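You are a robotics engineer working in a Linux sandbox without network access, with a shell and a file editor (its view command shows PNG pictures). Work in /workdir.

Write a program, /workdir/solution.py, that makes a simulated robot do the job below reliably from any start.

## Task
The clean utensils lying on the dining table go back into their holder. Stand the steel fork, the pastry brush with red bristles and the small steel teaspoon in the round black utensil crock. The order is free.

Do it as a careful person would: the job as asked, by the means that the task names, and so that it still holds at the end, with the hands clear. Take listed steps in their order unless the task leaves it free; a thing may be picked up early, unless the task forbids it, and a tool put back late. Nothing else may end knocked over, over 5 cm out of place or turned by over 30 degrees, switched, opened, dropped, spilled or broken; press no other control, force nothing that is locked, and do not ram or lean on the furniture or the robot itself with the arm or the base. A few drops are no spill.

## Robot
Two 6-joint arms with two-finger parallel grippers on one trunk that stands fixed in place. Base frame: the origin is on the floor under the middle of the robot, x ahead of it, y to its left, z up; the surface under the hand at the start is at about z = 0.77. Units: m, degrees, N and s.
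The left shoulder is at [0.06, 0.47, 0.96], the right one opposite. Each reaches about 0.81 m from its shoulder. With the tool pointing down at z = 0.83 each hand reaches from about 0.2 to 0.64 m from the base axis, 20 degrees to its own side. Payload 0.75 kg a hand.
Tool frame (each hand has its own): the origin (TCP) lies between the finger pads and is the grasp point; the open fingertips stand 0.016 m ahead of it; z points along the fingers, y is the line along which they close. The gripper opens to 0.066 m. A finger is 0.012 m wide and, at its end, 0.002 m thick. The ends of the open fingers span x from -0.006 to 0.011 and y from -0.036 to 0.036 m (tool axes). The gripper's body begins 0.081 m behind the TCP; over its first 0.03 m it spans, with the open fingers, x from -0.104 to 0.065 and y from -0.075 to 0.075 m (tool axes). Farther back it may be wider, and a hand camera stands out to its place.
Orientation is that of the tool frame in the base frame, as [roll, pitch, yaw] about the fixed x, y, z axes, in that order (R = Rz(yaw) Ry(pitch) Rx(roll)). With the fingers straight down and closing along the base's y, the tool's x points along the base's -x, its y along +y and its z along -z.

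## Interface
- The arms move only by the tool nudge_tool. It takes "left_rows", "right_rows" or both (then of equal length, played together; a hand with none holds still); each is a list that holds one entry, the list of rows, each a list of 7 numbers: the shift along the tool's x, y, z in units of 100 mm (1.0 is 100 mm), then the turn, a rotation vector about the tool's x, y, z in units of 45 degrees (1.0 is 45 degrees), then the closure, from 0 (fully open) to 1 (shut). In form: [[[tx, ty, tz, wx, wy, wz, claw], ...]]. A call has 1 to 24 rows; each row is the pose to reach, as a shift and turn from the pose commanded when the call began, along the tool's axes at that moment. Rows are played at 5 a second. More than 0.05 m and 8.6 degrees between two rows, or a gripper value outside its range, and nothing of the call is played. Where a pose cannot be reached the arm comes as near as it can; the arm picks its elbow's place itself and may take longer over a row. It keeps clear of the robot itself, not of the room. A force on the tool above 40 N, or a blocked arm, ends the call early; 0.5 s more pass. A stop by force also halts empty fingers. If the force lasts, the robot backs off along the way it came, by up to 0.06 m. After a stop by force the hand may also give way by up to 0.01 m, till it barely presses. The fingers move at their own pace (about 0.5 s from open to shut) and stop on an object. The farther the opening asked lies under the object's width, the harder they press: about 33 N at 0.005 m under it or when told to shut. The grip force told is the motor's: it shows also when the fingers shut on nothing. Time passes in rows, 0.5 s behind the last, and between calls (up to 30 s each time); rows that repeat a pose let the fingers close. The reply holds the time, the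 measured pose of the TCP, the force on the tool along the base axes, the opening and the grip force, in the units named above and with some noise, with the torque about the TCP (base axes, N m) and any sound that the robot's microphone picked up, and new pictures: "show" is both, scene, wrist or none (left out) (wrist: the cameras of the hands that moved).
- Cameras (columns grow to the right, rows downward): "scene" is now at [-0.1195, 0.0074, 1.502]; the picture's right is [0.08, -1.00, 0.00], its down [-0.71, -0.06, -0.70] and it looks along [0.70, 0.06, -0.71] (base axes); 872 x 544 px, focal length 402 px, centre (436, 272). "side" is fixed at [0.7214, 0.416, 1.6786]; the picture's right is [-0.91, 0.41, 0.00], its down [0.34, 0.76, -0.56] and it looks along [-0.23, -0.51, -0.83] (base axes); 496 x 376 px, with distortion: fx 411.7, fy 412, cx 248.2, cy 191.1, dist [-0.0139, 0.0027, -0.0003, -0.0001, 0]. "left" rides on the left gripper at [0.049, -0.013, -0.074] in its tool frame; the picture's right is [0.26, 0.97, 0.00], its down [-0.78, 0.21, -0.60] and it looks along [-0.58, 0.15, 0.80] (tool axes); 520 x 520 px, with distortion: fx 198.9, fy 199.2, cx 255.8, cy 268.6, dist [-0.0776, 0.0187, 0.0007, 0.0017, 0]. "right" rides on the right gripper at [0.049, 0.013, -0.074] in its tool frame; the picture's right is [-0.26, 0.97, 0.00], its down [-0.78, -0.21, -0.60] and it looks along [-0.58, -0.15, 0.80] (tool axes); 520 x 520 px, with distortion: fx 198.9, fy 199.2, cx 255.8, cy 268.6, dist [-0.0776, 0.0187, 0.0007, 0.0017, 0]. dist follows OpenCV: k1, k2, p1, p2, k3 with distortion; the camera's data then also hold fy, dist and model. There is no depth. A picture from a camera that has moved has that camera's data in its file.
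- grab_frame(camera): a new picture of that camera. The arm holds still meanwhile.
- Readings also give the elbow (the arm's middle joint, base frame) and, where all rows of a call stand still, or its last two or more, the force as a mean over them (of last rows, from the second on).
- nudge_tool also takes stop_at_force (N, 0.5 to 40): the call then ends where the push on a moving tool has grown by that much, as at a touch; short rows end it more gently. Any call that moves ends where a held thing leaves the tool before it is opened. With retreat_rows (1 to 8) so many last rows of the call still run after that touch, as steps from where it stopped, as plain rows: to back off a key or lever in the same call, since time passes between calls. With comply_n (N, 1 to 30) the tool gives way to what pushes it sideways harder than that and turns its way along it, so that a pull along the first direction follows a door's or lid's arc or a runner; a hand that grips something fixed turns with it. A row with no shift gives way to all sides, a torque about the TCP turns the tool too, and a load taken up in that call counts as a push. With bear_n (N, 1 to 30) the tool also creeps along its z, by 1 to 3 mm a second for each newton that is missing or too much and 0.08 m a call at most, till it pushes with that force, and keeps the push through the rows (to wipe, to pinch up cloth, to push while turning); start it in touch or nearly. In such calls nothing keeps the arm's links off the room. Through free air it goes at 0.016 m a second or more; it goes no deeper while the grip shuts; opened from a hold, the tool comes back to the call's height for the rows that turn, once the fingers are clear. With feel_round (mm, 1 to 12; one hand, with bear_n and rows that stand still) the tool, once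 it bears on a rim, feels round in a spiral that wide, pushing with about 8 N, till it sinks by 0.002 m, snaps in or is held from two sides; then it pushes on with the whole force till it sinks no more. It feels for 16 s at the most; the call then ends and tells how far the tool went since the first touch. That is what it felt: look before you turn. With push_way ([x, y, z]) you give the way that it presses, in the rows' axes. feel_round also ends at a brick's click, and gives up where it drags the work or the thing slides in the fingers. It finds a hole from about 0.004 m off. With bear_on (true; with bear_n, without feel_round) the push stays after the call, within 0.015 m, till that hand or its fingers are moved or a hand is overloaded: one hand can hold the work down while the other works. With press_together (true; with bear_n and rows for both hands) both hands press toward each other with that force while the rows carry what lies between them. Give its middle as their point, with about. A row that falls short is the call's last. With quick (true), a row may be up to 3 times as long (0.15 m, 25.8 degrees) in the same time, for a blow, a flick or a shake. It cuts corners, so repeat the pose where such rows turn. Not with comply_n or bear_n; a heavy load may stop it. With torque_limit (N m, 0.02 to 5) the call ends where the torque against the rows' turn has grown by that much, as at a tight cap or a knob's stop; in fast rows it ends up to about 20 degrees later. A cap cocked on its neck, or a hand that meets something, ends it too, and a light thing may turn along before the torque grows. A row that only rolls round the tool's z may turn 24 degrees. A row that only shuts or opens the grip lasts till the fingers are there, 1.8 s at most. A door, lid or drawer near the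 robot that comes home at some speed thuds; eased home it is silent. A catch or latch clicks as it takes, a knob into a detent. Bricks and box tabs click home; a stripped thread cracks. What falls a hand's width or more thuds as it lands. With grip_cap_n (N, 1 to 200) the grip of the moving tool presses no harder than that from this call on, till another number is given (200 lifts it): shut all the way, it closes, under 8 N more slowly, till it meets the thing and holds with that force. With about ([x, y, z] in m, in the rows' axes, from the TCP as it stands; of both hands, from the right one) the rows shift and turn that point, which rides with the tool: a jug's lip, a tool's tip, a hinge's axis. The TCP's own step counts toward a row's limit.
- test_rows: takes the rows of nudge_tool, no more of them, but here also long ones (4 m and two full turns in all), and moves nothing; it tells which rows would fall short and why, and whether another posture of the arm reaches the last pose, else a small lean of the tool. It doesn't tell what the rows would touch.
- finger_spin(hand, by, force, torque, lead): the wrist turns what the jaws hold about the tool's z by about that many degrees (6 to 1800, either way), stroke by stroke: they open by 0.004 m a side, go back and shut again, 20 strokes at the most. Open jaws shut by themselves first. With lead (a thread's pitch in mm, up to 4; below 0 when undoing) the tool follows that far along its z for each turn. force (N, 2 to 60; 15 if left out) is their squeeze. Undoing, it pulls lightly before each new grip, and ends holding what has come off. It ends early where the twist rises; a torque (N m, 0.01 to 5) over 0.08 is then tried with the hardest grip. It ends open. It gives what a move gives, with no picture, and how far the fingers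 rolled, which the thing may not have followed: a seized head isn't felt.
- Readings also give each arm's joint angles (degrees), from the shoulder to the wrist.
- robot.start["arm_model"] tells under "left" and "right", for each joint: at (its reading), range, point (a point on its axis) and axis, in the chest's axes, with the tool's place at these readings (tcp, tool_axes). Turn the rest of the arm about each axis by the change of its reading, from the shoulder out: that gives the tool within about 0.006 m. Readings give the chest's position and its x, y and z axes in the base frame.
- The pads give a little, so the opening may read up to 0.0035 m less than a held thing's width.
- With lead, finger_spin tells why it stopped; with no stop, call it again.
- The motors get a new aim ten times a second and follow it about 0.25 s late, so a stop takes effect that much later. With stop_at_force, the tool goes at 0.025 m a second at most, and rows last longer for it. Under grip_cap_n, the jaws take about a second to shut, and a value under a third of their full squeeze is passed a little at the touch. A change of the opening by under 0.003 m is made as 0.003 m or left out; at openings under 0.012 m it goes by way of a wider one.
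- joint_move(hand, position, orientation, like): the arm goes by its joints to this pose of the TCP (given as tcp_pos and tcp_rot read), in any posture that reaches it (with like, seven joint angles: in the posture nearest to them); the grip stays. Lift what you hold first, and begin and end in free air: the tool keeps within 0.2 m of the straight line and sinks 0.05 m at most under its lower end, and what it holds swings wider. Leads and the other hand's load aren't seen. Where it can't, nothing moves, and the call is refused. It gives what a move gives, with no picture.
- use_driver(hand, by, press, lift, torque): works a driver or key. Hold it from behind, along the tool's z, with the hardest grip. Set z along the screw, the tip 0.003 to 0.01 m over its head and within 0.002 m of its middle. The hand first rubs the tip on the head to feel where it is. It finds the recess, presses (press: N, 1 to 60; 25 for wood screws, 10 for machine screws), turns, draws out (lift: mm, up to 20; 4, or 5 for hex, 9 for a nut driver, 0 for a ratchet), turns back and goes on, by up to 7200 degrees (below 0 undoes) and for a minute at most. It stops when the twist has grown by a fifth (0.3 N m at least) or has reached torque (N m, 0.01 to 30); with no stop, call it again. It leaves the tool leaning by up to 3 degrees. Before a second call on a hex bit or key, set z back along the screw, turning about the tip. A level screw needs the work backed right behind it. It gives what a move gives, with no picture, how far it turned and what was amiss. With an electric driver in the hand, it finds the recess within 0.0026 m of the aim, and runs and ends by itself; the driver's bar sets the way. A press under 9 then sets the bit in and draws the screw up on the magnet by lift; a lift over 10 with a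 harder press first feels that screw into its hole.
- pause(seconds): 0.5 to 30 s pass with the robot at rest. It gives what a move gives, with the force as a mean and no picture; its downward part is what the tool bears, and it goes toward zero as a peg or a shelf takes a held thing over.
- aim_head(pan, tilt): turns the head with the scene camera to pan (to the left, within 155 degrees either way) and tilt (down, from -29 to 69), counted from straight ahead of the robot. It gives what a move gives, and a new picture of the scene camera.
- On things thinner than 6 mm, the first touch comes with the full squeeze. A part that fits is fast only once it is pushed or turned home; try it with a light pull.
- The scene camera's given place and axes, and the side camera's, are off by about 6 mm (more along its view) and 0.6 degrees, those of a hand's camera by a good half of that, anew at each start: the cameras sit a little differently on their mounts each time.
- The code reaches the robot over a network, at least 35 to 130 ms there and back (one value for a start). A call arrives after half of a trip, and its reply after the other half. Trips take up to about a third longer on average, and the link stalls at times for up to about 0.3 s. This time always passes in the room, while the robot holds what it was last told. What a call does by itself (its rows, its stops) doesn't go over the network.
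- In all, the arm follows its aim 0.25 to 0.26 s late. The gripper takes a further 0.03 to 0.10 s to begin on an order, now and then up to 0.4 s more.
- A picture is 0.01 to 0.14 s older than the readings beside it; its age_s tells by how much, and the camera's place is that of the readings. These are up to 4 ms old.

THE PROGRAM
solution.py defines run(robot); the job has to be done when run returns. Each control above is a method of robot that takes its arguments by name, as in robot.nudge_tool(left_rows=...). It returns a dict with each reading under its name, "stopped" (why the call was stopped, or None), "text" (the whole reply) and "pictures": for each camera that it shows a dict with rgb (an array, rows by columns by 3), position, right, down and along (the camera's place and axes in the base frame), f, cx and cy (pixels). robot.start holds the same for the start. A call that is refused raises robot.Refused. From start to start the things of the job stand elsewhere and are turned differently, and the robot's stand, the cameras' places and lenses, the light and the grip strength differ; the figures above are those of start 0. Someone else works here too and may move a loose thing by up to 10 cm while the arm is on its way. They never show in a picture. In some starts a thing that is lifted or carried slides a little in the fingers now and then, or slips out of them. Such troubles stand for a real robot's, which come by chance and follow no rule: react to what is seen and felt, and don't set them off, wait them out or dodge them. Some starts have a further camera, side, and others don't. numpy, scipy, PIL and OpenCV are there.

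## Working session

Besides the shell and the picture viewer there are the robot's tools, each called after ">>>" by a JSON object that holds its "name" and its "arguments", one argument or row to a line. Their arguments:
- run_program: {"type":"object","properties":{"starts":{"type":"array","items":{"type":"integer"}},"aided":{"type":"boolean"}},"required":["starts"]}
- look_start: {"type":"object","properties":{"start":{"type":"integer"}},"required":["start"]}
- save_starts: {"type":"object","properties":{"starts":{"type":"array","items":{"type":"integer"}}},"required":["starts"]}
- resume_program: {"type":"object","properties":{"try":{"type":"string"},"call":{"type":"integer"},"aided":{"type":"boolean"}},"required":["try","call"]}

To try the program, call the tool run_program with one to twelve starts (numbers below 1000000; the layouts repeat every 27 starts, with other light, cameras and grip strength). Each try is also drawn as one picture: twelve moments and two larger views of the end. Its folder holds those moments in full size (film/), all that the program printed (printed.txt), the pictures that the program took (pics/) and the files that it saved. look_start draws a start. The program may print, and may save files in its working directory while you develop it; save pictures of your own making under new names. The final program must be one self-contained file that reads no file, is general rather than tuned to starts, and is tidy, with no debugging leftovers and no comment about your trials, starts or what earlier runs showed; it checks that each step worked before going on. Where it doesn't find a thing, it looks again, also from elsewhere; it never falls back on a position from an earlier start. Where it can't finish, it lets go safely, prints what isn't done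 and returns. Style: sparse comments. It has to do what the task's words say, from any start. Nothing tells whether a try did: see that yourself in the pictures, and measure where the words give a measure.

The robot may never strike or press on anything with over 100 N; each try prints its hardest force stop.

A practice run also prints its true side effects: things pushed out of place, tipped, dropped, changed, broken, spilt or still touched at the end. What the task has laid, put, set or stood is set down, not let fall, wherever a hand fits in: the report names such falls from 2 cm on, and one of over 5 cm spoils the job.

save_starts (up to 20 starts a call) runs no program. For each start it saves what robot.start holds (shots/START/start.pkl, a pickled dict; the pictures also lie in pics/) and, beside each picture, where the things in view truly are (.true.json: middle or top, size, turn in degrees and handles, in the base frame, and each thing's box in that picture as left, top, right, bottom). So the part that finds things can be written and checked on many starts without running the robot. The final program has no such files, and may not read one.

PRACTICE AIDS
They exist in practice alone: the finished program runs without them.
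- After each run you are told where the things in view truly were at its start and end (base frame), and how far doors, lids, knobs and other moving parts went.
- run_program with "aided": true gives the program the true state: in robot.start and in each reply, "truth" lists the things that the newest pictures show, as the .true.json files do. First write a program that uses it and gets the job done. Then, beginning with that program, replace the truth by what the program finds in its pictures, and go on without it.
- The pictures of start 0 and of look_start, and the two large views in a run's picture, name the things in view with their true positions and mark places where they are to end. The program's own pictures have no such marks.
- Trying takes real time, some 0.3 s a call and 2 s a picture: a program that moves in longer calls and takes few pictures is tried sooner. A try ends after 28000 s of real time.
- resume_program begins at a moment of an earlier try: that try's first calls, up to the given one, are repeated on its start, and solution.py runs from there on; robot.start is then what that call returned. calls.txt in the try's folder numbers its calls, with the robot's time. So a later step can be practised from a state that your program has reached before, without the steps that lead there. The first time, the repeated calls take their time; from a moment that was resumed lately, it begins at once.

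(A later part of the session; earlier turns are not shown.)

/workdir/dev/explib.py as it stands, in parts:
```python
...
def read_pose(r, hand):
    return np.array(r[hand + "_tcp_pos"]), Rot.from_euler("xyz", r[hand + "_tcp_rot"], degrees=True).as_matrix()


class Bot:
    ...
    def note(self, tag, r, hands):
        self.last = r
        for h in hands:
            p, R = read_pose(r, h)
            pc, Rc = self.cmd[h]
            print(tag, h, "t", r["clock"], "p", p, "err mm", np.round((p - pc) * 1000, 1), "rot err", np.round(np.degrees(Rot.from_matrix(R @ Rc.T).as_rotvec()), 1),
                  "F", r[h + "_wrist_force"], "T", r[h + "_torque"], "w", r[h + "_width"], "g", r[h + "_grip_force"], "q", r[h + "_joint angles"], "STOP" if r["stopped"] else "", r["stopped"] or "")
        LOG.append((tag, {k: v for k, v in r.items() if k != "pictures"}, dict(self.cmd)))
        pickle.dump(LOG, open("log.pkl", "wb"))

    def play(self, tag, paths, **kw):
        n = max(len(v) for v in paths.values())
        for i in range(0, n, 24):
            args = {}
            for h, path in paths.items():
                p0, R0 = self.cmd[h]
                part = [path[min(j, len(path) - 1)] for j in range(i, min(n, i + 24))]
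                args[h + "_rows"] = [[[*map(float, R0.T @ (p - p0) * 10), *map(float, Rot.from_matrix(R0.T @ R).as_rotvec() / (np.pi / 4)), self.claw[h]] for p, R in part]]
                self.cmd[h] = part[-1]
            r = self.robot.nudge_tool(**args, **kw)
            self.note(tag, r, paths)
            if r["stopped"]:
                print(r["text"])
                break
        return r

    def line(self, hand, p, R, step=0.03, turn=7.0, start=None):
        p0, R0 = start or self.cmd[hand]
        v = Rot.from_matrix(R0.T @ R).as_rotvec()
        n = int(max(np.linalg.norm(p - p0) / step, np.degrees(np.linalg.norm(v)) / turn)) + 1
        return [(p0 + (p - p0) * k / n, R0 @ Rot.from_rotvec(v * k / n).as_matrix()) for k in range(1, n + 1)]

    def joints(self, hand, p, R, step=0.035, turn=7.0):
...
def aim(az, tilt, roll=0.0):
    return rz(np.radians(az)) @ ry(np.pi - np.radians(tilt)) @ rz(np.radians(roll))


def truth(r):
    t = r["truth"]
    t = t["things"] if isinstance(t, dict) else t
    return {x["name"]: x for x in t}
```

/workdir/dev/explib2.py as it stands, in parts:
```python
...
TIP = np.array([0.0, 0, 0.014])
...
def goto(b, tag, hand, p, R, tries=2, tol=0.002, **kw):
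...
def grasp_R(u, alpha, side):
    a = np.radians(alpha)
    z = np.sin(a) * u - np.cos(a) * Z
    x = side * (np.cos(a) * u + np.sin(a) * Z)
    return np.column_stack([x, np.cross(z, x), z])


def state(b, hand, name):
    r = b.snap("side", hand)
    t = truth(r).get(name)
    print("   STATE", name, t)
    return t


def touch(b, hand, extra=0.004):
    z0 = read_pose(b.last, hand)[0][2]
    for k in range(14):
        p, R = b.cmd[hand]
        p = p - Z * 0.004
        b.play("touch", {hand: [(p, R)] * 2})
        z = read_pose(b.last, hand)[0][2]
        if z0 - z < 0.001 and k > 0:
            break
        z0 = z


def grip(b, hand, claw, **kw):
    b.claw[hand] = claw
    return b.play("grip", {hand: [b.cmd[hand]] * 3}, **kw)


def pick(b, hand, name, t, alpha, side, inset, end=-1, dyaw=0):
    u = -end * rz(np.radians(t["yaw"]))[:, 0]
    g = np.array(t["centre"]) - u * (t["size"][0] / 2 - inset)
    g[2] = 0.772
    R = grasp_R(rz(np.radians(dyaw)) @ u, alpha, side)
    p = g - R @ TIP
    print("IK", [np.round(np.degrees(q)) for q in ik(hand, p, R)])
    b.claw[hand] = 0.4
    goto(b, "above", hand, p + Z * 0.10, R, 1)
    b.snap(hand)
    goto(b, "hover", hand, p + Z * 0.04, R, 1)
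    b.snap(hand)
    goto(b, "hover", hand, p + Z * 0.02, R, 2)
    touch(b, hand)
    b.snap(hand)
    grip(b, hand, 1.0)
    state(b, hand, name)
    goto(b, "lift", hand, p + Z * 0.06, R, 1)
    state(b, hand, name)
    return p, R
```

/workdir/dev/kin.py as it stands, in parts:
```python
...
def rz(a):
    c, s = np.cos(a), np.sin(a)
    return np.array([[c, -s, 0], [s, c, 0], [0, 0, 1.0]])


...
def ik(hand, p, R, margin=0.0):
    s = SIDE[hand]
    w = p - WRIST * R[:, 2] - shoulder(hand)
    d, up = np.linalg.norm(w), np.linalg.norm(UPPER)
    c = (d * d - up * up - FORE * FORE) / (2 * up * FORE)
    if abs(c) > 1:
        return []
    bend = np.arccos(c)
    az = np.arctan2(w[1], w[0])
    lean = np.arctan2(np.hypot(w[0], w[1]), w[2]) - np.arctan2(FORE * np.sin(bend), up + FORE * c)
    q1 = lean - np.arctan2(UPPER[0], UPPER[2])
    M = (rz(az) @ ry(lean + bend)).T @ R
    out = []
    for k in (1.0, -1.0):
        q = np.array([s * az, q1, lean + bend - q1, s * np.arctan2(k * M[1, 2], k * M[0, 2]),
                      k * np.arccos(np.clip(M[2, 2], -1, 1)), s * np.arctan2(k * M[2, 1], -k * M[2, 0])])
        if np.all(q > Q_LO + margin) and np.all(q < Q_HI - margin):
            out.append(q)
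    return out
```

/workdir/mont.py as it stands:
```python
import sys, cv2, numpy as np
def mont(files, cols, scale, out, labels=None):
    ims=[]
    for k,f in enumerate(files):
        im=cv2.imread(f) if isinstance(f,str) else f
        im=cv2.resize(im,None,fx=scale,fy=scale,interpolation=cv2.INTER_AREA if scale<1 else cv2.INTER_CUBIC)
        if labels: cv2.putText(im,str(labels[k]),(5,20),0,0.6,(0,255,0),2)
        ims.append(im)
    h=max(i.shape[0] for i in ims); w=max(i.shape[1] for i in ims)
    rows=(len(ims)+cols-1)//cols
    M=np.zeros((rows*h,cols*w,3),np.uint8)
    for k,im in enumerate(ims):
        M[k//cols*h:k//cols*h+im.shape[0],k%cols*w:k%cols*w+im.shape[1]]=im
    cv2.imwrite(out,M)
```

```bash
cd /workdir; d=$(ls -d runs/* | tail -1); cut -c1-300 $d/printed.txt; ls $d/pics | grep png | tr '\n' ' '
```

```text
park left t 2.9 p [0.2734 0.448  1.1277] err mm [ 3.4 -2.  -2.3] rot err [ 0.6  0.6 -0.1] F [12.5, 1.0, 8.0] T [-0.11, -0.34, -0.06] w 0.066 g 0.0 q [6.3, -25.3, 0.0, 101.7, -0.5, 104.4, 6.1]  
park right t 2.9 p [ 0.2714 -0.4506  1.1264] err mm [ 1.4 -0.6 -3.6] rot err [0.6 0.7 0.1] F [8.4, 1.4, 9.8] T [-0.13, 0.41, -0.07] w 0.066 g 0.0 q [4.6, -25.8, 0.0, 102.3, 0.7, 104.2, 4.6]  
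IK [array([ 67.,  35., 106., -72.,  31., -67.]), array([ 67.,  35., 106., 108., -31., 113.])]
above right t 8.3 p [ 0.3835 -0.1133  0.9193] err mm [0.1 0.3 6.4] rot err [ 1.2 -0.  -0.8] F [1.0, 2.6, 5.5] T [-0.28, 0.11, -0.36] w 0.04 g 0.1 q [60.2, 16.5, 0.0, 105.0, -47.9, 44.6, -80.6]  
above right t 9.9 p [ 0.3441 -0.0599  0.8837] err mm [1.8 0.8 7.4] rot err [ 0.9 -0.2 -0.5] F [1.8, 3.8, 5.0] T [-0.29, 0.0, -0.39] w 0.04 g 0.1 q [66.6, 21.7, 0.0, 105.4, -54.0, 37.4, -90.9]  
    off [-2.3  0.1  1. ] dq [ 61.9  47.8   2.5 -54.1 -66.  -95.1] lag [-0.21 -0.59 -0.3   0.18  0.07  0.19]
hover right t 11.7 p [ 0.3435 -0.0588  0.8249] err mm [2.3 2.7 8.6] rot err [ 0.7 -0.4 -0.1] F [0.7, 3.6, 5.7] T [-0.29, -0.12, -0.32] w 0.04 g 0.2 q [66.7, 29.0, 0.0, 106.9, -64.6, 32.8, -77.2]  
    off [-2.9  1.2  2.2] dq [ -0.1   7.8   1.1 -10.3  -4.   13.9] lag [-0.11 -0.74 -0.53  0.51  0.25 -0.76]
hover right t 12.8 p [ 0.3493 -0.0577  0.8088] err mm [ 0.2 -2.1  5.2] rot err [-0.  -0.3 -0. ] F [-6.4, -11.7, 5.3] T [-0.23, -0.17, -0.34] w 0.04 g 0.0 q [66.2, 31.7, 0.0, 106.4, -69.1, 31.7, -72.0]  
    off [2.9 2.3 6.1] dq [-0.2  3.3 -0.3 -3.7 -0.5  5. ] lag [-0.01 -0.81  0.4   0.05  0.29 -0.37]
hover right t 13.8 p [ 0.3443 -0.0648  0.7984] err mm [4.  3.2 7.8] rot err [ 1.2 -0.2  0.2] F [1.7, 1.7, 4.5] T [0.27, 0.18, 0.23] w 0.04 g 0.1 q [66.3, 32.3, 0.0, 107.2, -67.9, 31.9, -72.9]  
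    off [-2.1 -4.8 -4.3] dq [ 0.3  0.6  0.2  0.8  0.6 -0.2] lag [-0.51 -0.77 -0.3  -0.35 -0.61 -0.07]
touch right t 14.9 p [ 0.343  -0.0658  0.793 ] err mm [2.7 2.2 6.4] rot err [ 0.8 -0.1  0.1] F [-0.4, -3.4, 4.3] T [0.29, 0.27, 0.24] w 0.04 g 0.1 q [66.5, 33.0, 0.0, 107.2, -68.4, 32.0, -72.2]  
touch right t 16.0 p [ 0.3426 -0.0664  0.7885] err mm [2.3 1.6 5.9] rot err [ 0.6 -0.2  0. ] F [-2.7, -6.6, 5.2] T [0.17, 0.19, 0.09] w 0.04 g 0.2 q [66.6, 33.7, 0.0, 107.2, -69.0, 32.0, -71.3]  
touch right t 17.0 p [ 0.3429 -0.0669  0.7857] err mm [2.6 1.1 7.1] rot err [ 0.6 -0.4 -0.2] F [-4.0, -6.7, 8.1] T [-0.11, 0.07, -0.18] w 0.0403 g 0.6 q [66.6, 34.1, 0.0, 107.2, -69.9, 32.0, -70.2]  
touch right t 18.0 p [ 0.343  -0.0665  0.7856] err mm [ 2.7  1.5 11. ] rot err [ 0.7 -0.5 -0.3] F [-6.1, -10.1, 13.6] T [0.01, 0.31, -0.01] w 0.0409 g 2.8 q [66.6, 34.2, 0.0, 107.2, -70.3, 32.1, -69.6]  
grip right t 19.0 p [ 0.3431 -0.0664  0.7854] err mm [ 2.8  1.6 10.8] rot err [ 0.4 -0.7  0.3] F [0.7, 2.0, -1.4] T [-0.1, -0.15, 0.03] w 0.027 g 0.0 q [66.7, 34.2, 0.0, 107.2, -70.7, 32.0, -70.0] STOP stopped in row 1 (right hand): the force on the tool passed its limit at 40 N (the readings are fr
clock: 19.0
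left_tcp_pos: [0.2714, 0.4482, 1.1267]
left_tcp_rot: [179.4, -0.8, 179.9]
left_wrist_force: [-1.6, 1.0, -4.0]
left_mean force: [6.45, 0.23, 1.74]
left_torque: [-0.13, -0.27, -0.05]
left_width: 0.066
left_grip_force: 0.1
left_joint angles: [6.4, -25.6, 0.0, 102.1, -0.6, 104.5, 6.1]
left_elbow: [-0.015, 0.4789, 1.2561]
right_tcp_pos: [0.3431, -0.0664, 0.7854]
right_tcp_rot: [178.2, -39.3, 17.4]
right_wrist_force: [0.7, 2.0, -1.4]
right_mean force: [-6.6, -12.4, 15.58]
right_torque: [-0.1, -0.15, 0.03]
right_width: 0.027
right_grip_force: 0.0
right_joint angles: [66.7, 34.2, 0.0, 107.2, -70.7, 32.0, -70.0]
right_elbow: [0.146, -0.2699, 1.1739]
right joints allow a turn about the tool's z of: [240.0, -100.0]
chest position: [-0.0, 0.0001, 0.9599]
chest axes: [[1.0, 0.0, 0.0], [0.0, 1.0, -0.0001], [0.0, 0.0001, 1.0]]
head pan, tilt: [9.1, 50.2]
stops so far: 1, the hardest at 40 N
stopped in row 1 (right hand): the force on the tool passed its limit at 40 N (the readings are from after the stop); the commanded pose is now the measured one
   STATE fork {'name': 'fork', 'centre': [0.434, -0.045, 0.772], 'size': [0.18, 0.027, 0.005], 'yaw': 15.0, 'tilt': 0, 'foot_top_z': [0.77, 0.775]}
lift right t 21.1 p [ 0.3497 -0.0615  0.8575] err mm [-1.  -5.5 -6.2] rot err [-0.8  0.2 -0.2] F [-0.1, -1.9, -9.4] T [0.28, 0.16, 0.36] w 0.0109 g 33.0 q [66.1, 25.0, 0.0, 106.4, -60.2, 35.0, -81.7]  
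    off [ 3.3 -1.5 14.8] dq [ -0.2  -7.3  -1.   10.3   2.8 -11.7] lag [-0.11  0.35  0.8  -0.57 -0.02  0.62]
   STATE fork {'name': 'fork', 'centre': [0.44, -0.039, 0.848], 'size': [0.18, 0.027, 0.005], 'yaw': 14.0, 'tilt': 3, 'foot_top_z': [0.842, 0.854]}
lift right t 23.2 p [ 0.3442 -0.0646  0.9987] err mm [ 1.2 -6.5 -5. ] rot err [-0.9  0.1 -0.7] F [2.3, 4.2, -5.6] T [-0.26, -0.02, -0.2] w 0.0109 g 32.4 q [66.5, 10.9, 0.0, 97.2, -40.2, 50.3, -108.3]  
    off [-2.2 -4.6 16. ] dq [  0.4 -11.9  -9.5  19.7  14.7 -26.5] lag [-0.31 -0.01  0.87 -0.46  0.3   0.46]
   STATE fork {'name': 'fork', 'centre': [0.435, -0.04, 0.989], 'size': [0.18, 0.027, 0.005], 'yaw': 15.0, 'tilt': 3, 'foot_top_z': [0.984, 0.995]}
grip right t 24.6 p [ 0.3433 -0.0637  1.    ] err mm [ 0.3 -5.6 -3.7] rot err [-0.8  0.2 -0.5] F [1.0, 7.4, -4.4] T [-0.37, -0.01, -0.28] w 0.0115 g 8.0 q [66.6, 10.8, 0.0, 97.0, -40.0, 50.4, -108.6]  
   STATE fork {'name': 'fork', 'centre': [0.318, -0.064, 0.905], 'size': [0.18, 0.027, 0.005], 'yaw': -175.0, 'tilt': 111, 'foot_top_z': [0.819, 0.99]}
grip right t 28.2 p [ 0.3435 -0.0634  1.0015] err mm [ 0.5 -5.3 -2.2] rot err [-0.7  0.1 -0.5] F [-0.1, -1.1, -7.9] T [0.37, -0.12, 0.28] w 0.0115 g 7.0 q [66.6, 10.7, 0.0, 97.0, -39.9, 50.3, -108.6]  
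   STATE fork {'name': 'fork', 'centre': [0.325, -0.062, 0.904], 'size': [0.18, 0.027, 0.005], 'yaw': -178.0, 'tilt': 106, 'foot_top_z': [0.816, 0.992]}
grip right t 31.8 p [ 0.3435 -0.0631  1.0029] err mm [ 0.5 -5.  -0.8] rot err [-0.5  0.  -0.5] F [2.4, 7.8, -2.2] T [-0.13, 0.1, -0.1] w 0.0118 g 3.4 q [66.6, 10.6, 0.0, 96.8, -39.9, 50.4, -108.6]  
   STATE fork {'name': 'fork', 'centre': [0.337, -0.059, 0.902], 'size': [0.18, 0.027, 0.005], 'yaw': 172.0, 'tilt': 98, 'foot_top_z': [0.812, 0.993]}
grip right t 35.4 p [ 0.3435 -0.0632  1.0036] err mm [ 0.5 -5.1 -0.1] rot err [-0.4 -0.  -0.5] F [2.3, 6.7, -1.4] T [-0.09, 0.04, -0.06] w 0.0118 g 3.6 q [66.6, 10.6, 0.0, 96.8, -40.0, 50.4, -108.6]  
   STATE fork {'name': 'fork', 'centre': [0.337, -0.059, 0.903], 'size': [0.18, 0.027, 0.005], 'yaw': 171.0, 'tilt': 98, 'foot_top_z': [0.813, 0.993]}
grip right t 39.0 p [ 0.3437 -0.0631  1.0042] err mm [ 0.7 -5.   0.5] rot err [-0.2  0.  -0.6] F [2.8, 10.4, -1.2] T [-0.28, 0.11, -0.29] w 0.0118 g 3.3 q [66.6, 10.5, 0.0, 96.9, -40.0, 50.3, -108.5]  
   STATE fork {'name': 'fork', 'centre': [0.337, -0.058, 0.904], 'size': [0.18, 0.027, 0.005], 'yaw': 170.0, 'tilt': 98, 'foot_top_z': [0.814, 0.994]}
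grip right t 42.5 p [ 0.3443 -0.0631  1.0053] err mm [ 1.3 -5.   1.6] rot err [-0.2 -0.3 -0.6] F [1.4, -1.0, -5.0] T [0.39, 0.05, 0.25] w 0.0109 g 32.8 q [66.6, 10.4, 0.0, 96.9, -40.2, 50.3, -108.4]  
   STATE fork {'name': 'fork', 'centre': [0.338, -0.059, 0.904], 'size': [0.18, 0.027, 0.005], 'yaw': 171.0, 'tilt': 98, 'foot_top_z': [0.814, 0.995]}
000_left.png 000_right.png 000_scene.png 000_side.png 005_right.png 007_right.png 015_right.png 018_side.png 019_right.png 021_side.png 022_right.png 024_side.png 025_right.png 029_side.png 030_right.png 034_side.png 035_right.png 038_side.png 039_right.png 043_side.png 044_right.png 048_side.png 049_right.png 051_side.png 052_right.png 
```

```bash
cd /workdir; python3 -c "
from mont import *
d='runs/004_start9/pics/'
mont([d+f for f in ['005_right.png','007_right.png','015_right.png','019_right.png','022_right.png','052_right.png']],3,1.2,'tmp/m2.png')
mont([d+f for f in ['018_side.png','025_right.png','024_side.png','051_side.png']],2,1.2,'tmp/m3.png')
"
```

```text
(no output)
```

View /workdir/tmp/m2.png

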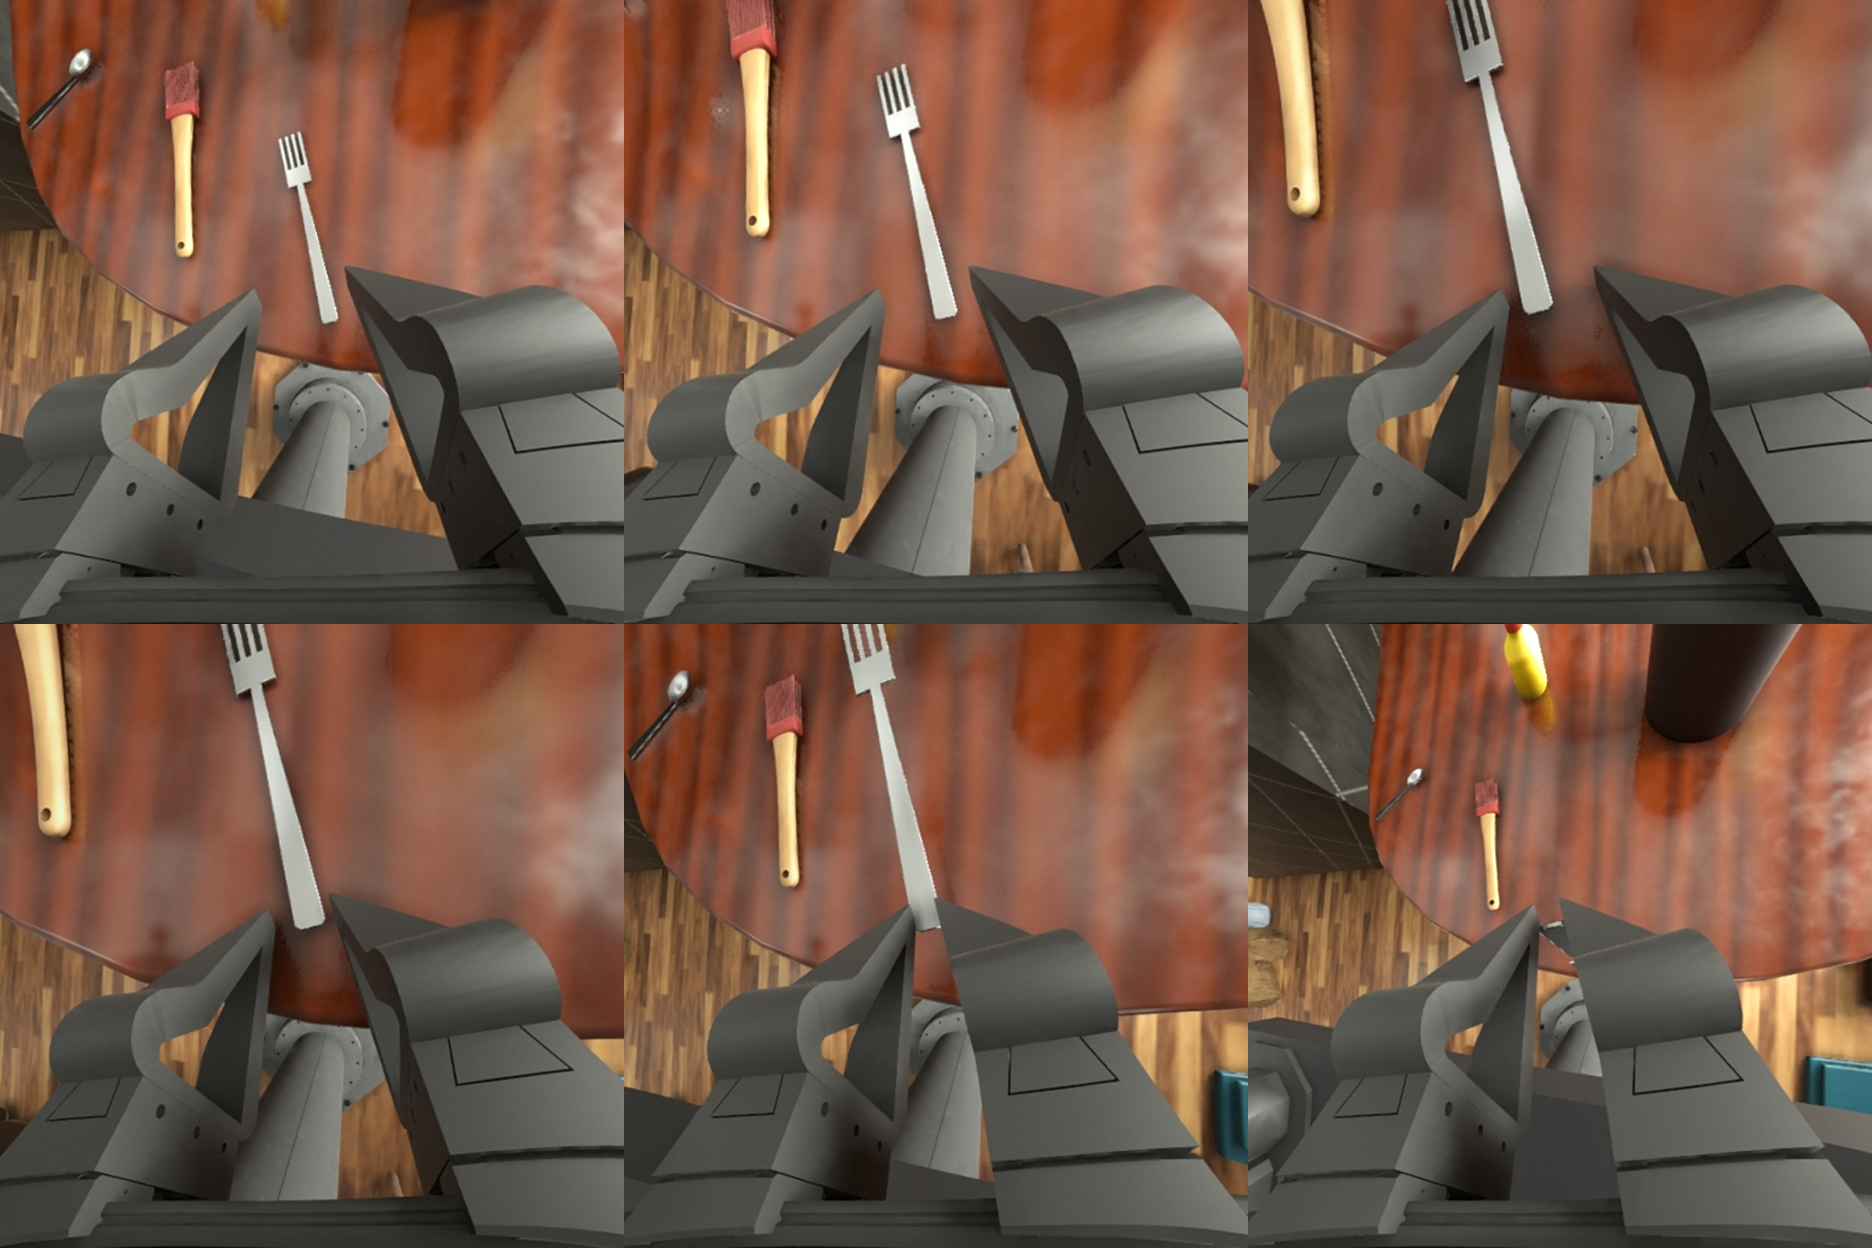

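```bash
cd /workdir; python3 - <<'E'
s=open('dev/explib.py').read()
s=s.replace('''                print(r["text"])
                break''','''                for h in paths:
                    self.cmd[h] = read_pose(r, h)
                break''')
s=s.replace('''"STOP" if r["stopped"] else "", r["stopped"] or "")''','''"\\n   STOP" if r["stopped"] else "", r["stopped"] or "", r.get("sound", ""))''')
open('dev/explib.py','w').write(s)
s=open('dev/explib2.py').read()
a=s.index('def touch'); b=s.index('def grip')
s=s[:a]+'''def touch(b, hand, depth=0.05, force=6):
    p, R = b.cmd[hand]
    b.play("touch", {hand: b.line(hand, p - Z * depth, R, step=0.003)}, stop_at_force=force)


'''+s[b:]
s=s.replace('''    goto(b, "hover", hand, p + Z * 0.02, R, 2)
''','''    goto(b, "hover", hand, p + Z * 0.02, R, 1)
''').replace('b.claw[hand] = 0.4','b.claw[hand] = 0.5')
open('dev/explib2.py','w').write(s)
E
cat > dev/e3.py <<'E'
def run(robot):
    b = Bot(robot)
    T = truth(robot.start)
    b.play("park", {"left": b.joints("left", [0.27, 0.45, 1.13], aim(0, 0)), "right": b.joints("right", [0.27, -0.45, 1.13], aim(0, 0))})
    p, R = pick(b, "left", "teaspoon", T["teaspoon"], 25, 1, 0.065)
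    u = rz(np.radians(-5))[:, 0]
    R = grasp_R(u, 25, 1)
    p = np.array([0.46, -0.11, 0.772]) - R @ TIP
    u = rz(np.radians(-25))[:, 0]
    R = grasp_R(u, 25, 1)
    p = np.array([0.40, -0.11, 0.772]) - R @ TIP
    goto(b, "carry", "left", p + Z * 0.05, R, 1)
    goto(b, "carry", "left", p + Z * 0.02, R, 1)
    state(b, "left", "teaspoon")
    touch(b, "left")
    grip(b, "left", 0.6)
    goto(b, "up", "left", p + Z * 0.1, R, 1)
    t = state(b, "left", "teaspoon")
    b.play("park", {"left": b.joints("left", [0.27, 0.45, 1.13], aim(0, 0))})
    p, R = pick(b, "right", "teaspoon", t, 25, 1, 0.008)
    goto(b, "lift", "right", p + Z * 0.2, R, 1)
    goto(b, "ready", "right", np.array([0.5, -0.28, 1.1]), aim(23, 30), 1)
    state(b, "right", "teaspoon")
    for cap in (15, 10, 5, 2):
        grip(b, "right", 1.0, grip_cap_n=cap)
        state(b, "right", "teaspoon")
    grip(b, "right", 1.0, grip_cap_n=200)
    state(b, "right", "teaspoon")
E
cat dev/kin.py dev/explib.py dev/explib2.py dev/e3.py > solution.py; python3 -c "
from solution import *
for yaw in (-25,-40,-10):
  for al in (25,35):
    R=grasp_R(rz(np.radians(yaw))[:,0],al,1)
    print(yaw,al,[np.round(np.degrees(q)) for q in ik('left',np.array([0.40,-0.11,0.772])-R@TIP,R)],[np.round(np.degrees(q)) for q in ik('right',np.array([0.35,-0.09,0.772])-R@TIP,R)])
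"
```

```text
-25 25 [] [array([ 64.,  39.,  90., -31.,  54., -72.]), array([ 64.,  39.,  90., 149., -54., 108.])]
-25 35 [array([  67.,   62.,   48.,  -31.,   47., -122.]), array([ 67.,  62.,  48., 149., -47.,  58.])] [array([ 68.,  41.,  90., -42.,  58., -61.]), array([ 68.,  41.,  90., 138., -58., 119.])]
-40 25 [array([  63.,   64.,   39.,  -12.,   54., -152.]), array([ 63.,  64.,  39., 168., -54.,  28.])] [array([ 63.,  42.,  83., -27.,  63., -62.]), array([ 63.,  42.,  83., 153., -63., 118.])]
-40 35 [array([  64.,   57.,   57.,  -24.,   35., -140.]), array([ 64.,  57.,  57., 156., -35.,  40.])] [array([ 67.,  46.,  80., -36.,  69., -55.]), array([ 67.,  46.,  80., 144., -69., 125.])]
-10 25 [] [array([ 63.,  36.,  97., -35.,  45., -83.]), array([ 63.,  36.,  97., 145., -45.,  97.])]
-10 35 [] [array([ 67.,  37.,  99., -50.,  47., -67.]), array([ 67.,  37.,  99., 130., -47., 113.])]
```

```bash
cd /workdir; sed -i 's/np.array(\[0.40, -0.11, 0.772\])/np.array([0.45, -0.03, 0.772])/; s/u = rz(np.radians(-25))/u = rz(np.radians(-10))/' dev/e3.py; cat dev/kin.py dev/explib.py dev/explib2.py dev/e3.py > solution.py; python3 -c "
from solution import *
for yaw in (-10,):
  for al in (25,):
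    R=grasp_R(rz(np.radians(yaw))[:,0],al,1)
    print(yaw,al,[np.round(np.degrees(q)) for q in ik('left',np.array([0.45,-0.03,0.772])-R@TIP,R)],[np.round(np.degrees(q)) for q in ik('right',np.array([0.39,-0.02,0.772])-R@TIP,R)])
R=grasp_R(rz(np.radians(-56))[:,0],25,1)
print([np.round(np.degrees(q)) for q in ik('left',np.array([0.617,0.299,0.772])-R@TIP,R)])
"
```

```text
-10 25 [array([  58.,   59.,   51.,  -22.,   55., -121.]), array([ 58.,  59.,  51., 158., -55.,  59.])] [array([ 63.,  48.,  71., -29.,  56., -92.]), array([ 63.,  48.,  71., 151., -56.,  88.])]
[array([ 11.,  47.,  75.,  26.,  43., 118.]), array([  11.,   47.,   75., -154.,  -43.,  -62.])]
```

>>> {"name": "run_program", "arguments": {
  "starts": [9],
  "aided": true
}}

```text
start 9: the program crashed; ended at 34 s after 25 calls; force stops 0; side effects: none; picture: runs/005_start9/film.png
truly, at the start (base frame, m): teaspoon middle [0.617, 0.299, 0.772], turned -56.0 degrees; utensil crock middle [0.696, -0.192, 0.855], turned -139.0 degrees; pastry brush middle [0.505, 0.102, 0.776], turned 8.0 degrees; fork middle [0.43, -0.036, 0.772], turned 16.0 degrees
truly, at the end (base frame, m): teaspoon middle [0.644, -0.017, 0.772], turned 134.0 degrees; utensil crock middle [0.696, -0.192, 0.855], turned -139.0 degrees; pastry brush middle [0.505, 0.102, 0.776], turned 8.0 degrees; fork middle [0.43, -0.036, 0.772], turned 16.0 degrees
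 [-0.2, -0.25, 0.17] w 0.0109 g 32.4 q [31.2, 52.9, 0.0, 51.3, 22.4, 4.7, 153.1]   
    off [258.9 102.6 152. ] dq [ 26.9  11.2 -11.2  99.5 -60.1 -59.2] lag [ -27.24   -3.93    1.3  -136.48   63.03   96.16]
   STATE teaspoon {'name': 'teaspoon', 'centre': [0.723, 0.071, 0.95], 'size': [0.13, 0.02, 0.005], 'yaw': -42.0, 'tilt': 45, 'foot_top_z': [0.901, 0.998]}
touch left t 22.8 p [0.7132 0.0662 0.9366] err mm [273.5  97.2 181.9] rot err [-14.6 -44.7 -24.5] F [23.7, -7.7, -2.2] T [0.25, 0.34, -0.1] w 0.0109 g 33.2 q [31.2, 58.3, 0.0, 44.1, 16.0, 7.0, 159.3] 
   STOP stopped in row 9 (left hand): the force on the tool changed by as much as was asked; the commanded pose now lies on the row's line, as far along as the tool got 
grip left t 24.2 p [0.7131 0.0663 0.9365] err mm [-0.1  0.1 -0.1] rot err [ 0.1 -0.1 -0. ] F [15.9, -5.5, -3.6] T [0.07, -0.05, 0.0] w 0.0267 g 0.1 q [31.2, 58.3, 0.0, 44.2, 16.2, 6.9, 159.0]   
up left t 28.0 p [ 0.4397 -0.0268  0.8932] err mm [  1.6   2.5 -15.3] rot err [ 1.7 -0.5  0.5] F [1.6, -2.0, -7.8] T [-0.24, -0.25, -0.11] w 0.0267 g 0.0 q [58.6, 50.1, 0.0, 46.2, 159.3, -68.0, 53.6]   
    off [-4.5  2.2  8.5] dq [  26.9   -6.8    0.8  143.9  -74.4 -105.8] lag [ 0.16  1.49  0.25 -1.58  0.35  0.97]
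   STATE teaspoon {'name': 'teaspoon', 'centre': [0.644, -0.017, 0.772], 'size': [0.13, 0.02, 0.005], 'yaw': 134.0, 'tilt': 179, 'foot_top_z': [0.768, 0.776]}
park left t 31.7 p [0.5768 0.068  1.2444] err mm [ 127.7 -131.3   29.3] rot err [-60.3  26.7  36.5] F [13.4, -12.7, -7.2] T [-0.1, 0.06, 0.34] w 0.0267 g 0.1 q [38.3, 19.3, 0.0, 68.3, 87.2, -1.4, 44.2]   
park left t 34.3 p [0.2717 0.034  1.1585] err mm [   1.7 -416.    28.5] rot err [-60.6  25.1  35.8] F [11.0, -13.4, 4.9] T [-0.02, -0.28, 0.28] w 0.0267 g 0.1 q [49.4, -4.2, 0.0, 97.7, 57.6, 46.8, 63.4]   
IK []
Traceback (most recent call last):
  File "solution.py", line 231, in run
    p, R = pick(b, "right", "teaspoon", t, 25, 1, 0.008)
           ~~~~^^^^^^^^^^^^^^^^^^^^^^^^^^^^^^^^^^^^^^^^^
  File "solution.py", line 200, in pick
    goto(b, "above", hand, p + Z * 0.10, R, 1)
    ~~~~^^^^^^^^^^^^^^^^^^^^^^^^^^^^^^^^^^^^^^
  File "solution.py", line 156, in goto
    d = qt - q
        ~~~^~~
TypeError: unsupported operand type(s) for -: 'NoneType' and 'float'
```

```bash
cd /workdir; d=$(ls -d runs/* | tail -1); cut -c1-300 $d/printed.txt; ls $d/pics | grep png | tr '\n' ' '
```

```text
park left t 2.9 p [0.2734 0.448  1.1277] err mm [ 3.4 -2.  -2.3] rot err [ 0.6  0.6 -0.1] F [12.5, 1.0, 8.0] T [-0.11, -0.34, -0.06] w 0.066 g 0.0 q [6.3, -25.3, 0.0, 101.7, -0.5, 104.4, 6.1]   
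park right t 2.9 p [ 0.2714 -0.4506  1.1264] err mm [ 1.4 -0.6 -3.6] rot err [0.6 0.7 0.1] F [8.4, 1.4, 9.8] T [-0.13, 0.41, -0.07] w 0.066 g 0.0 q [4.6, -25.8, 0.0, 102.3, 0.7, 104.2, 4.6]   
IK [array([ 11.,  47.,  75.,  26.,  43., 118.]), array([  11.,   47.,   75., -154.,  -43.,  -62.])]
above left t 7.3 p [0.6137 0.3042 0.8827] err mm [-4.2  5.7 -4.9] rot err [ 1.3  0.8 -0.2] F [-22.0, 4.8, 0.8] T [0.18, 0.33, -0.21] w 0.0329 g 0.0 q [10.9, 37.8, 0.0, 71.0, 21.0, 54.8, 125.7]   
    off [ 0.   0.3 -2. ] dq [  4.4  63.  -30.9  21.9 -49.1 118.9] lag [-0.14 -0.07  0.79 -1.21  0.31  0.12]
hover left t 9.1 p [0.6111 0.3076 0.8193] err mm [-0.7  1.4  0.6] rot err [ 0.8 -0.2 -0.4] F [5.7, -2.0, 5.5] T [0.11, 0.36, -0.15] w 0.0329 g 0.2 q [10.6, 42.6, 0.0, 75.1, 23.8, 46.9, 120.6]   
    off [-2.6  3.7 -5.4] dq [-0.2  4.8  3.   2.9 -7.  -4.7] lag [ 0.16 -0.18  0.14 -0.91 -0.05  0.23]
hover left t 10.3 p [0.6159 0.3071 0.8015] err mm [-4.2  2.2 -5.7] rot err [ 0.9  0.9 -0.3] F [-13.4, 2.1, 3.6] T [0.07, 0.36, -0.18] w 0.0329 g 0.2 q [10.5, 45.1, 0.0, 74.2, 24.6, 45.0, 119.4]   
    off [ 2.2  3.2 -3.2] dq [ 0.1  2.  -0.6  1.1 -1.3 -1. ] lag [ 0.06  0.35  0.24 -1.07  0.3   0.43]
touch left t 12.9 p [0.6181 0.3084 0.7849] err mm [-2.   3.5 27.7] rot err [ 0.7  0.5 -0.5] F [-8.3, 0.1, -1.2] T [-0.01, -0.46, 0.17] w 0.0332 g 1.1 q [10.3, 47.1, 0.0, 74.1, 26.0, 43.2, 117.4] 
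   STOP stopped in row 10 (left hand): the force on the tool changed by as much as was asked; the commanded pose now lies on the row's line, as far along as the tool got 
grip left t 14.4 p [0.6178 0.3088 0.7851] err mm [-0.3  0.4  0.2] rot err [0.  0.3 0.3] F [-2.6, 0.8, 0.2] T [-0.1, -0.34, 0.13] w 0.0109 g 33.3 q [10.2, 47.1, 0.0, 74.0, 25.8, 43.4, 117.9]   
   STATE teaspoon {'name': 'teaspoon', 'centre': [0.625, 0.303, 0.773], 'size': [0.13, 0.02, 0.005], 'yaw': -59.0, 'tilt': 0, 'foot_top_z': [0.77, 0.775]}
lift left t 16.6 p [0.6134 0.3052 0.8537] err mm [ -6.    3.7 -20. ] rot err [0.8 2.6 0.5] F [-1.2, 0.6, -8.9] T [-0.09, -0.28, 0.09] w 0.0109 g 33.4 q [10.9, 39.9, 0.0, 73.0, 21.6, 50.8, 123.7]   
    off [-0.3  1.3  9. ] dq [ 0.5 -6.3 -0.8 -2.8  6.8  4.4] lag [-0.14  1.77  0.33 -0.61  0.37  0.76]
   STATE teaspoon {'name': 'teaspoon', 'centre': [0.62, 0.299, 0.842], 'size': [0.13, 0.02, 0.005], 'yaw': -59.0, 'tilt': 0, 'foot_top_z': [0.839, 0.844]}
carry left t 19.1 p [0.6815 0.0842 0.9759] err mm [242.  115.3 141.2] rot err [-15.  -45.2 -24.6] F [-12.7, 2.3, 12.0] T [-0.03, 0.27, -0.27] w 0.0109 g 32.9 q [31.2, 45.5, 0.0, 61.7, 58.6, 2.6, 116.7]   
    off [237.3 113.2 141.2] dq [  47.2   14.4  -23.7  137.3 -111.6  -67.7] lag [ -27.24   -8.94   12.93 -101.07   64.3    61.31]
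carry left t 20.2 p [0.7031 0.0736 0.9567] err mm [263.4 104.6 152. ] rot err [-14.8 -45.3 -24.2] F [-25.2, 3.8, 5.3] T [-0.2, -0.25, 0.17] w 0.0109 g 32.4 q [31.2, 52.9, 0.0, 51.3, 22.4, 4.7, 153.1]   
    off [258.9 102.6 152. ] dq [ 26.9  11.2 -11.2  99.5 -60.1 -59.2] lag [ -27.24   -3.93    1.3  -136.48   63.03   96.16]
   STATE teaspoon {'name': 'teaspoon', 'centre': [0.723, 0.071, 0.95], 'size': [0.13, 0.02, 0.005], 'yaw': -42.0, 'tilt': 45, 'foot_top_z': [0.901, 0.998]}
touch left t 22.8 p [0.7132 0.0662 0.9366] err mm [273.5  97.2 181.9] rot err [-14.6 -44.7 -24.5] F [23.7, -7.7, -2.2] T [0.25, 0.34, -0.1] w 0.0109 g 33.2 q [31.2, 58.3, 0.0, 44.1, 16.0, 7.0, 159.3] 
   STOP stopped in row 9 (left hand): the force on the tool changed by as much as was asked; the commanded pose now lies on the row's line, as far along as the tool got 
grip left t 24.2 p [0.7131 0.0663 0.9365] err mm [-0.1  0.1 -0.1] rot err [ 0.1 -0.1 -0. ] F [15.9, -5.5, -3.6] T [0.07, -0.05, 0.0] w 0.0267 g 0.1 q [31.2, 58.3, 0.0, 44.2, 16.2, 6.9, 159.0]   
up left t 28.0 p [ 0.4397 -0.0268  0.8932] err mm [  1.6   2.5 -15.3] rot err [ 1.7 -0.5  0.5] F [1.6, -2.0, -7.8] T [-0.24, -0.25, -0.11] w 0.0267 g 0.0 q [58.6, 50.1, 0.0, 46.2, 159.3, -68.0, 53.6]   
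    off [-4.5  2.2  8.5] dq [  26.9   -6.8    0.8  143.9  -74.4 -105.8] lag [ 0.16  1.49  0.25 -1.58  0.35  0.97]
   STATE teaspoon {'name': 'teaspoon', 'centre': [0.644, -0.017, 0.772], 'size': [0.13, 0.02, 0.005], 'yaw': 134.0, 'tilt': 179, 'foot_top_z': [0.768, 0.776]}
park left t 31.7 p [0.5768 0.068  1.2444] err mm [ 127.7 -131.3   29.3] rot err [-60.3  26.7  36.5] F [13.4, -12.7, -7.2] T [-0.1, 0.06, 0.34] w 0.0267 g 0.1 q [38.3, 19.3, 0.0, 68.3, 87.2, -1.4, 44.2]   
park left t 34.3 p [0.2717 0.034  1.1585] err mm [   1.7 -416.    28.5] rot err [-60.6  25.1  35.8] F [11.0, -13.4, 4.9] T [-0.02, -0.28, 0.28] w 0.0267 g 0.1 q [49.4, -4.2, 0.0, 97.7, 57.6, 46.8, 63.4]   
IK []
Traceback (most recent call last):
  File "solution.py", line 231, in run
    p, R = pick(b, "right", "teaspoon", t, 25, 1, 0.008)
           ~~~~^^^^^^^^^^^^^^^^^^^^^^^^^^^^^^^^^^^^^^^^^
  File "solution.py", line 200, in pick
    goto(b, "above", hand, p + Z * 0.10, R, 1)
    ~~~~^^^^^^^^^^^^^^^^^^^^^^^^^^^^^^^^^^^^^^
  File "solution.py", line 156, in goto
    d = qt - q
        ~~~^~~
TypeError: unsupported operand type(s) for -: 'NoneType' and 'float'
000_left.png 000_right.png 000_scene.png 000_side.png 004_left.png 006_left.png 010_left.png 012_side.png 013_left.png 015_side.png 016_left.png 020_side.png 021_left.png 026_side.png 027_left.png 
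```

```bash
cd /workdir; sed -i 's/for k in (1.0, -1.0):/for k in (1.0,):/' dev/kin.py; python3 - <<'E'
s=open('dev/e3.py').read()
s=s.replace('''    u = rz(np.radians(-5))[:, 0]''','''    goto(b, "carry", "left", p + Z * 0.11, R, 1)
    u = rz(np.radians(-5))[:, 0]''').replace('''    goto(b, "carry", "left", p + Z * 0.05, R, 1)''','''    goto(b, "carry", "left", p + Z * 0.11, R, 1)''')
open('dev/e3.py','w').write(s)
E
cat dev/kin.py dev/explib.py dev/explib2.py dev/e3.py > solution.py
```

```text
(no output)
```

>>> {"name": "run_program", "arguments": {
  "starts": [9],
  "aided": true
}}

```text
start 9: the program crashed; ended at 43 s after 27 calls; force stops 0; side effects: none; picture: runs/006_start9/film.png
truly, at the start (base frame, m): teaspoon middle [0.617, 0.299, 0.772], turned -56.0 degrees; utensil crock middle [0.696, -0.192, 0.855], turned -139.0 degrees; pastry brush middle [0.505, 0.102, 0.776], turned 8.0 degrees; fork middle [0.43, -0.036, 0.772], turned 16.0 degrees
truly, at the end (base frame, m): teaspoon middle [0.617, 0.299, 0.772], turned -56.0 degrees; utensil crock middle [0.696, -0.192, 0.855], turned -139.0 degrees; pastry brush middle [0.505, 0.102, 0.776], turned 8.0 degrees; fork middle [0.433, -0.052, 0.772], turned 18.0 degrees
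3.8  9.5] rot err [ 0.2 -1.1 -0.1] F [2.8, -6.0, 5.0] T [0.27, 0.25, 0.15] w 0.0 g 26.3 q [58.0, 57.3, 0.0, 49.0, -23.6, 58.2, -122.2]   
    off [6.7 0.7 3.6] dq [ -0.3   5.    8.7  -0.4 -12.9   5.2] lag [ 0.16  0.47 -2.5  -0.88  1.57 -0.34]
   STATE teaspoon {'name': 'teaspoon', 'centre': [0.617, 0.299, 0.772], 'size': [0.13, 0.02, 0.005], 'yaw': -56.0, 'tilt': 0, 'foot_top_z': [0.77, 0.775]}
touch left t 32.3 p [ 0.4514 -0.0275  0.7909] err mm [ 4.3 -3.  42.1] rot err [ 0.1 -1.2 -0.1] F [-0.8, 2.5, 0.2] T [-0.25, -0.25, -0.14] w 0.0 g 26.1 q [58.0, 58.7, 0.0, 49.8, -24.2, 56.1, -121.1] 
   STOP stopped in row 8 (left hand): the force on the tool changed by as much as was asked; the commanded pose now lies on the row's line, as far along as the tool got 
grip left t 33.7 p [ 0.4509 -0.0279  0.7912] err mm [-0.5 -0.4  0.3] rot err [-0.1  0.1  0.2] F [-0.7, 1.4, -0.3] T [-0.13, -0.15, -0.1] w 0.026 g 0.0 q [58.0, 58.7, 0.0, 49.8, -24.0, 56.1, -121.2]   
up left t 35.9 p [ 0.4435 -0.0285  0.896 ] err mm [ -2.5   3.8 -22.6] rot err [1.7 1.2 0.1] F [-2.9, 4.9, -9.1] T [-0.27, -0.29, -0.07] w 0.026 g 0.1 q [58.0, 50.0, 0.0, 45.9, -19.2, 67.1, -127.0]   
    off [-0.7  0.5 11.3] dq [ 0.1 -7.2 -4.8  4.1 11.4 -5.6] lag [ 0.05  1.39  1.45 -0.08 -0.65  0.37]
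   STATE teaspoon {'name': 'teaspoon', 'centre': [0.617, 0.299, 0.772], 'size': [0.13, 0.02, 0.005], 'yaw': -56.0, 'tilt': 0, 'foot_top_z': [0.77, 0.775]}
park left t 41.6 p [0.3156 0.4307 1.1281] err mm [ 4.3 -0.2 -1.4] rot err [-0.9 -0.  -0.6] F [12.6, -3.2, 8.7] T [0.06, -0.42, -0.01] w 0.026 g 0.0 q [9.3, -18.9, 0.0, 96.5, -0.8, 100.6, -7.9]   
park left t 42.8 p [0.2723 0.4515 1.1298] err mm [ 2.3  1.5 -0.2] rot err [-1.1 -0.1 -0.4] F [11.7, -1.7, 7.9] T [0.05, -0.39, -0.02] w 0.026 g 0.2 q [3.9, -26.1, 0.0, 101.8, 1.2, 104.2, 3.7]   
IK []
Traceback (most recent call last):
  File "solution.py", line 232, in run
    p, R = pick(b, "right", "teaspoon", t, 25, 1, 0.008)
           ~~~~^^^^^^^^^^^^^^^^^^^^^^^^^^^^^^^^^^^^^^^^^
  File "solution.py", line 200, in pick
    goto(b, "above", hand, p + Z * 0.10, R, 1)
    ~~~~^^^^^^^^^^^^^^^^^^^^^^^^^^^^^^^^^^^^^^
  File "solution.py", line 156, in goto
    d = qt - q
        ~~~^~~
TypeError: unsupported operand type(s) for -: 'NoneType' and 'float'
```

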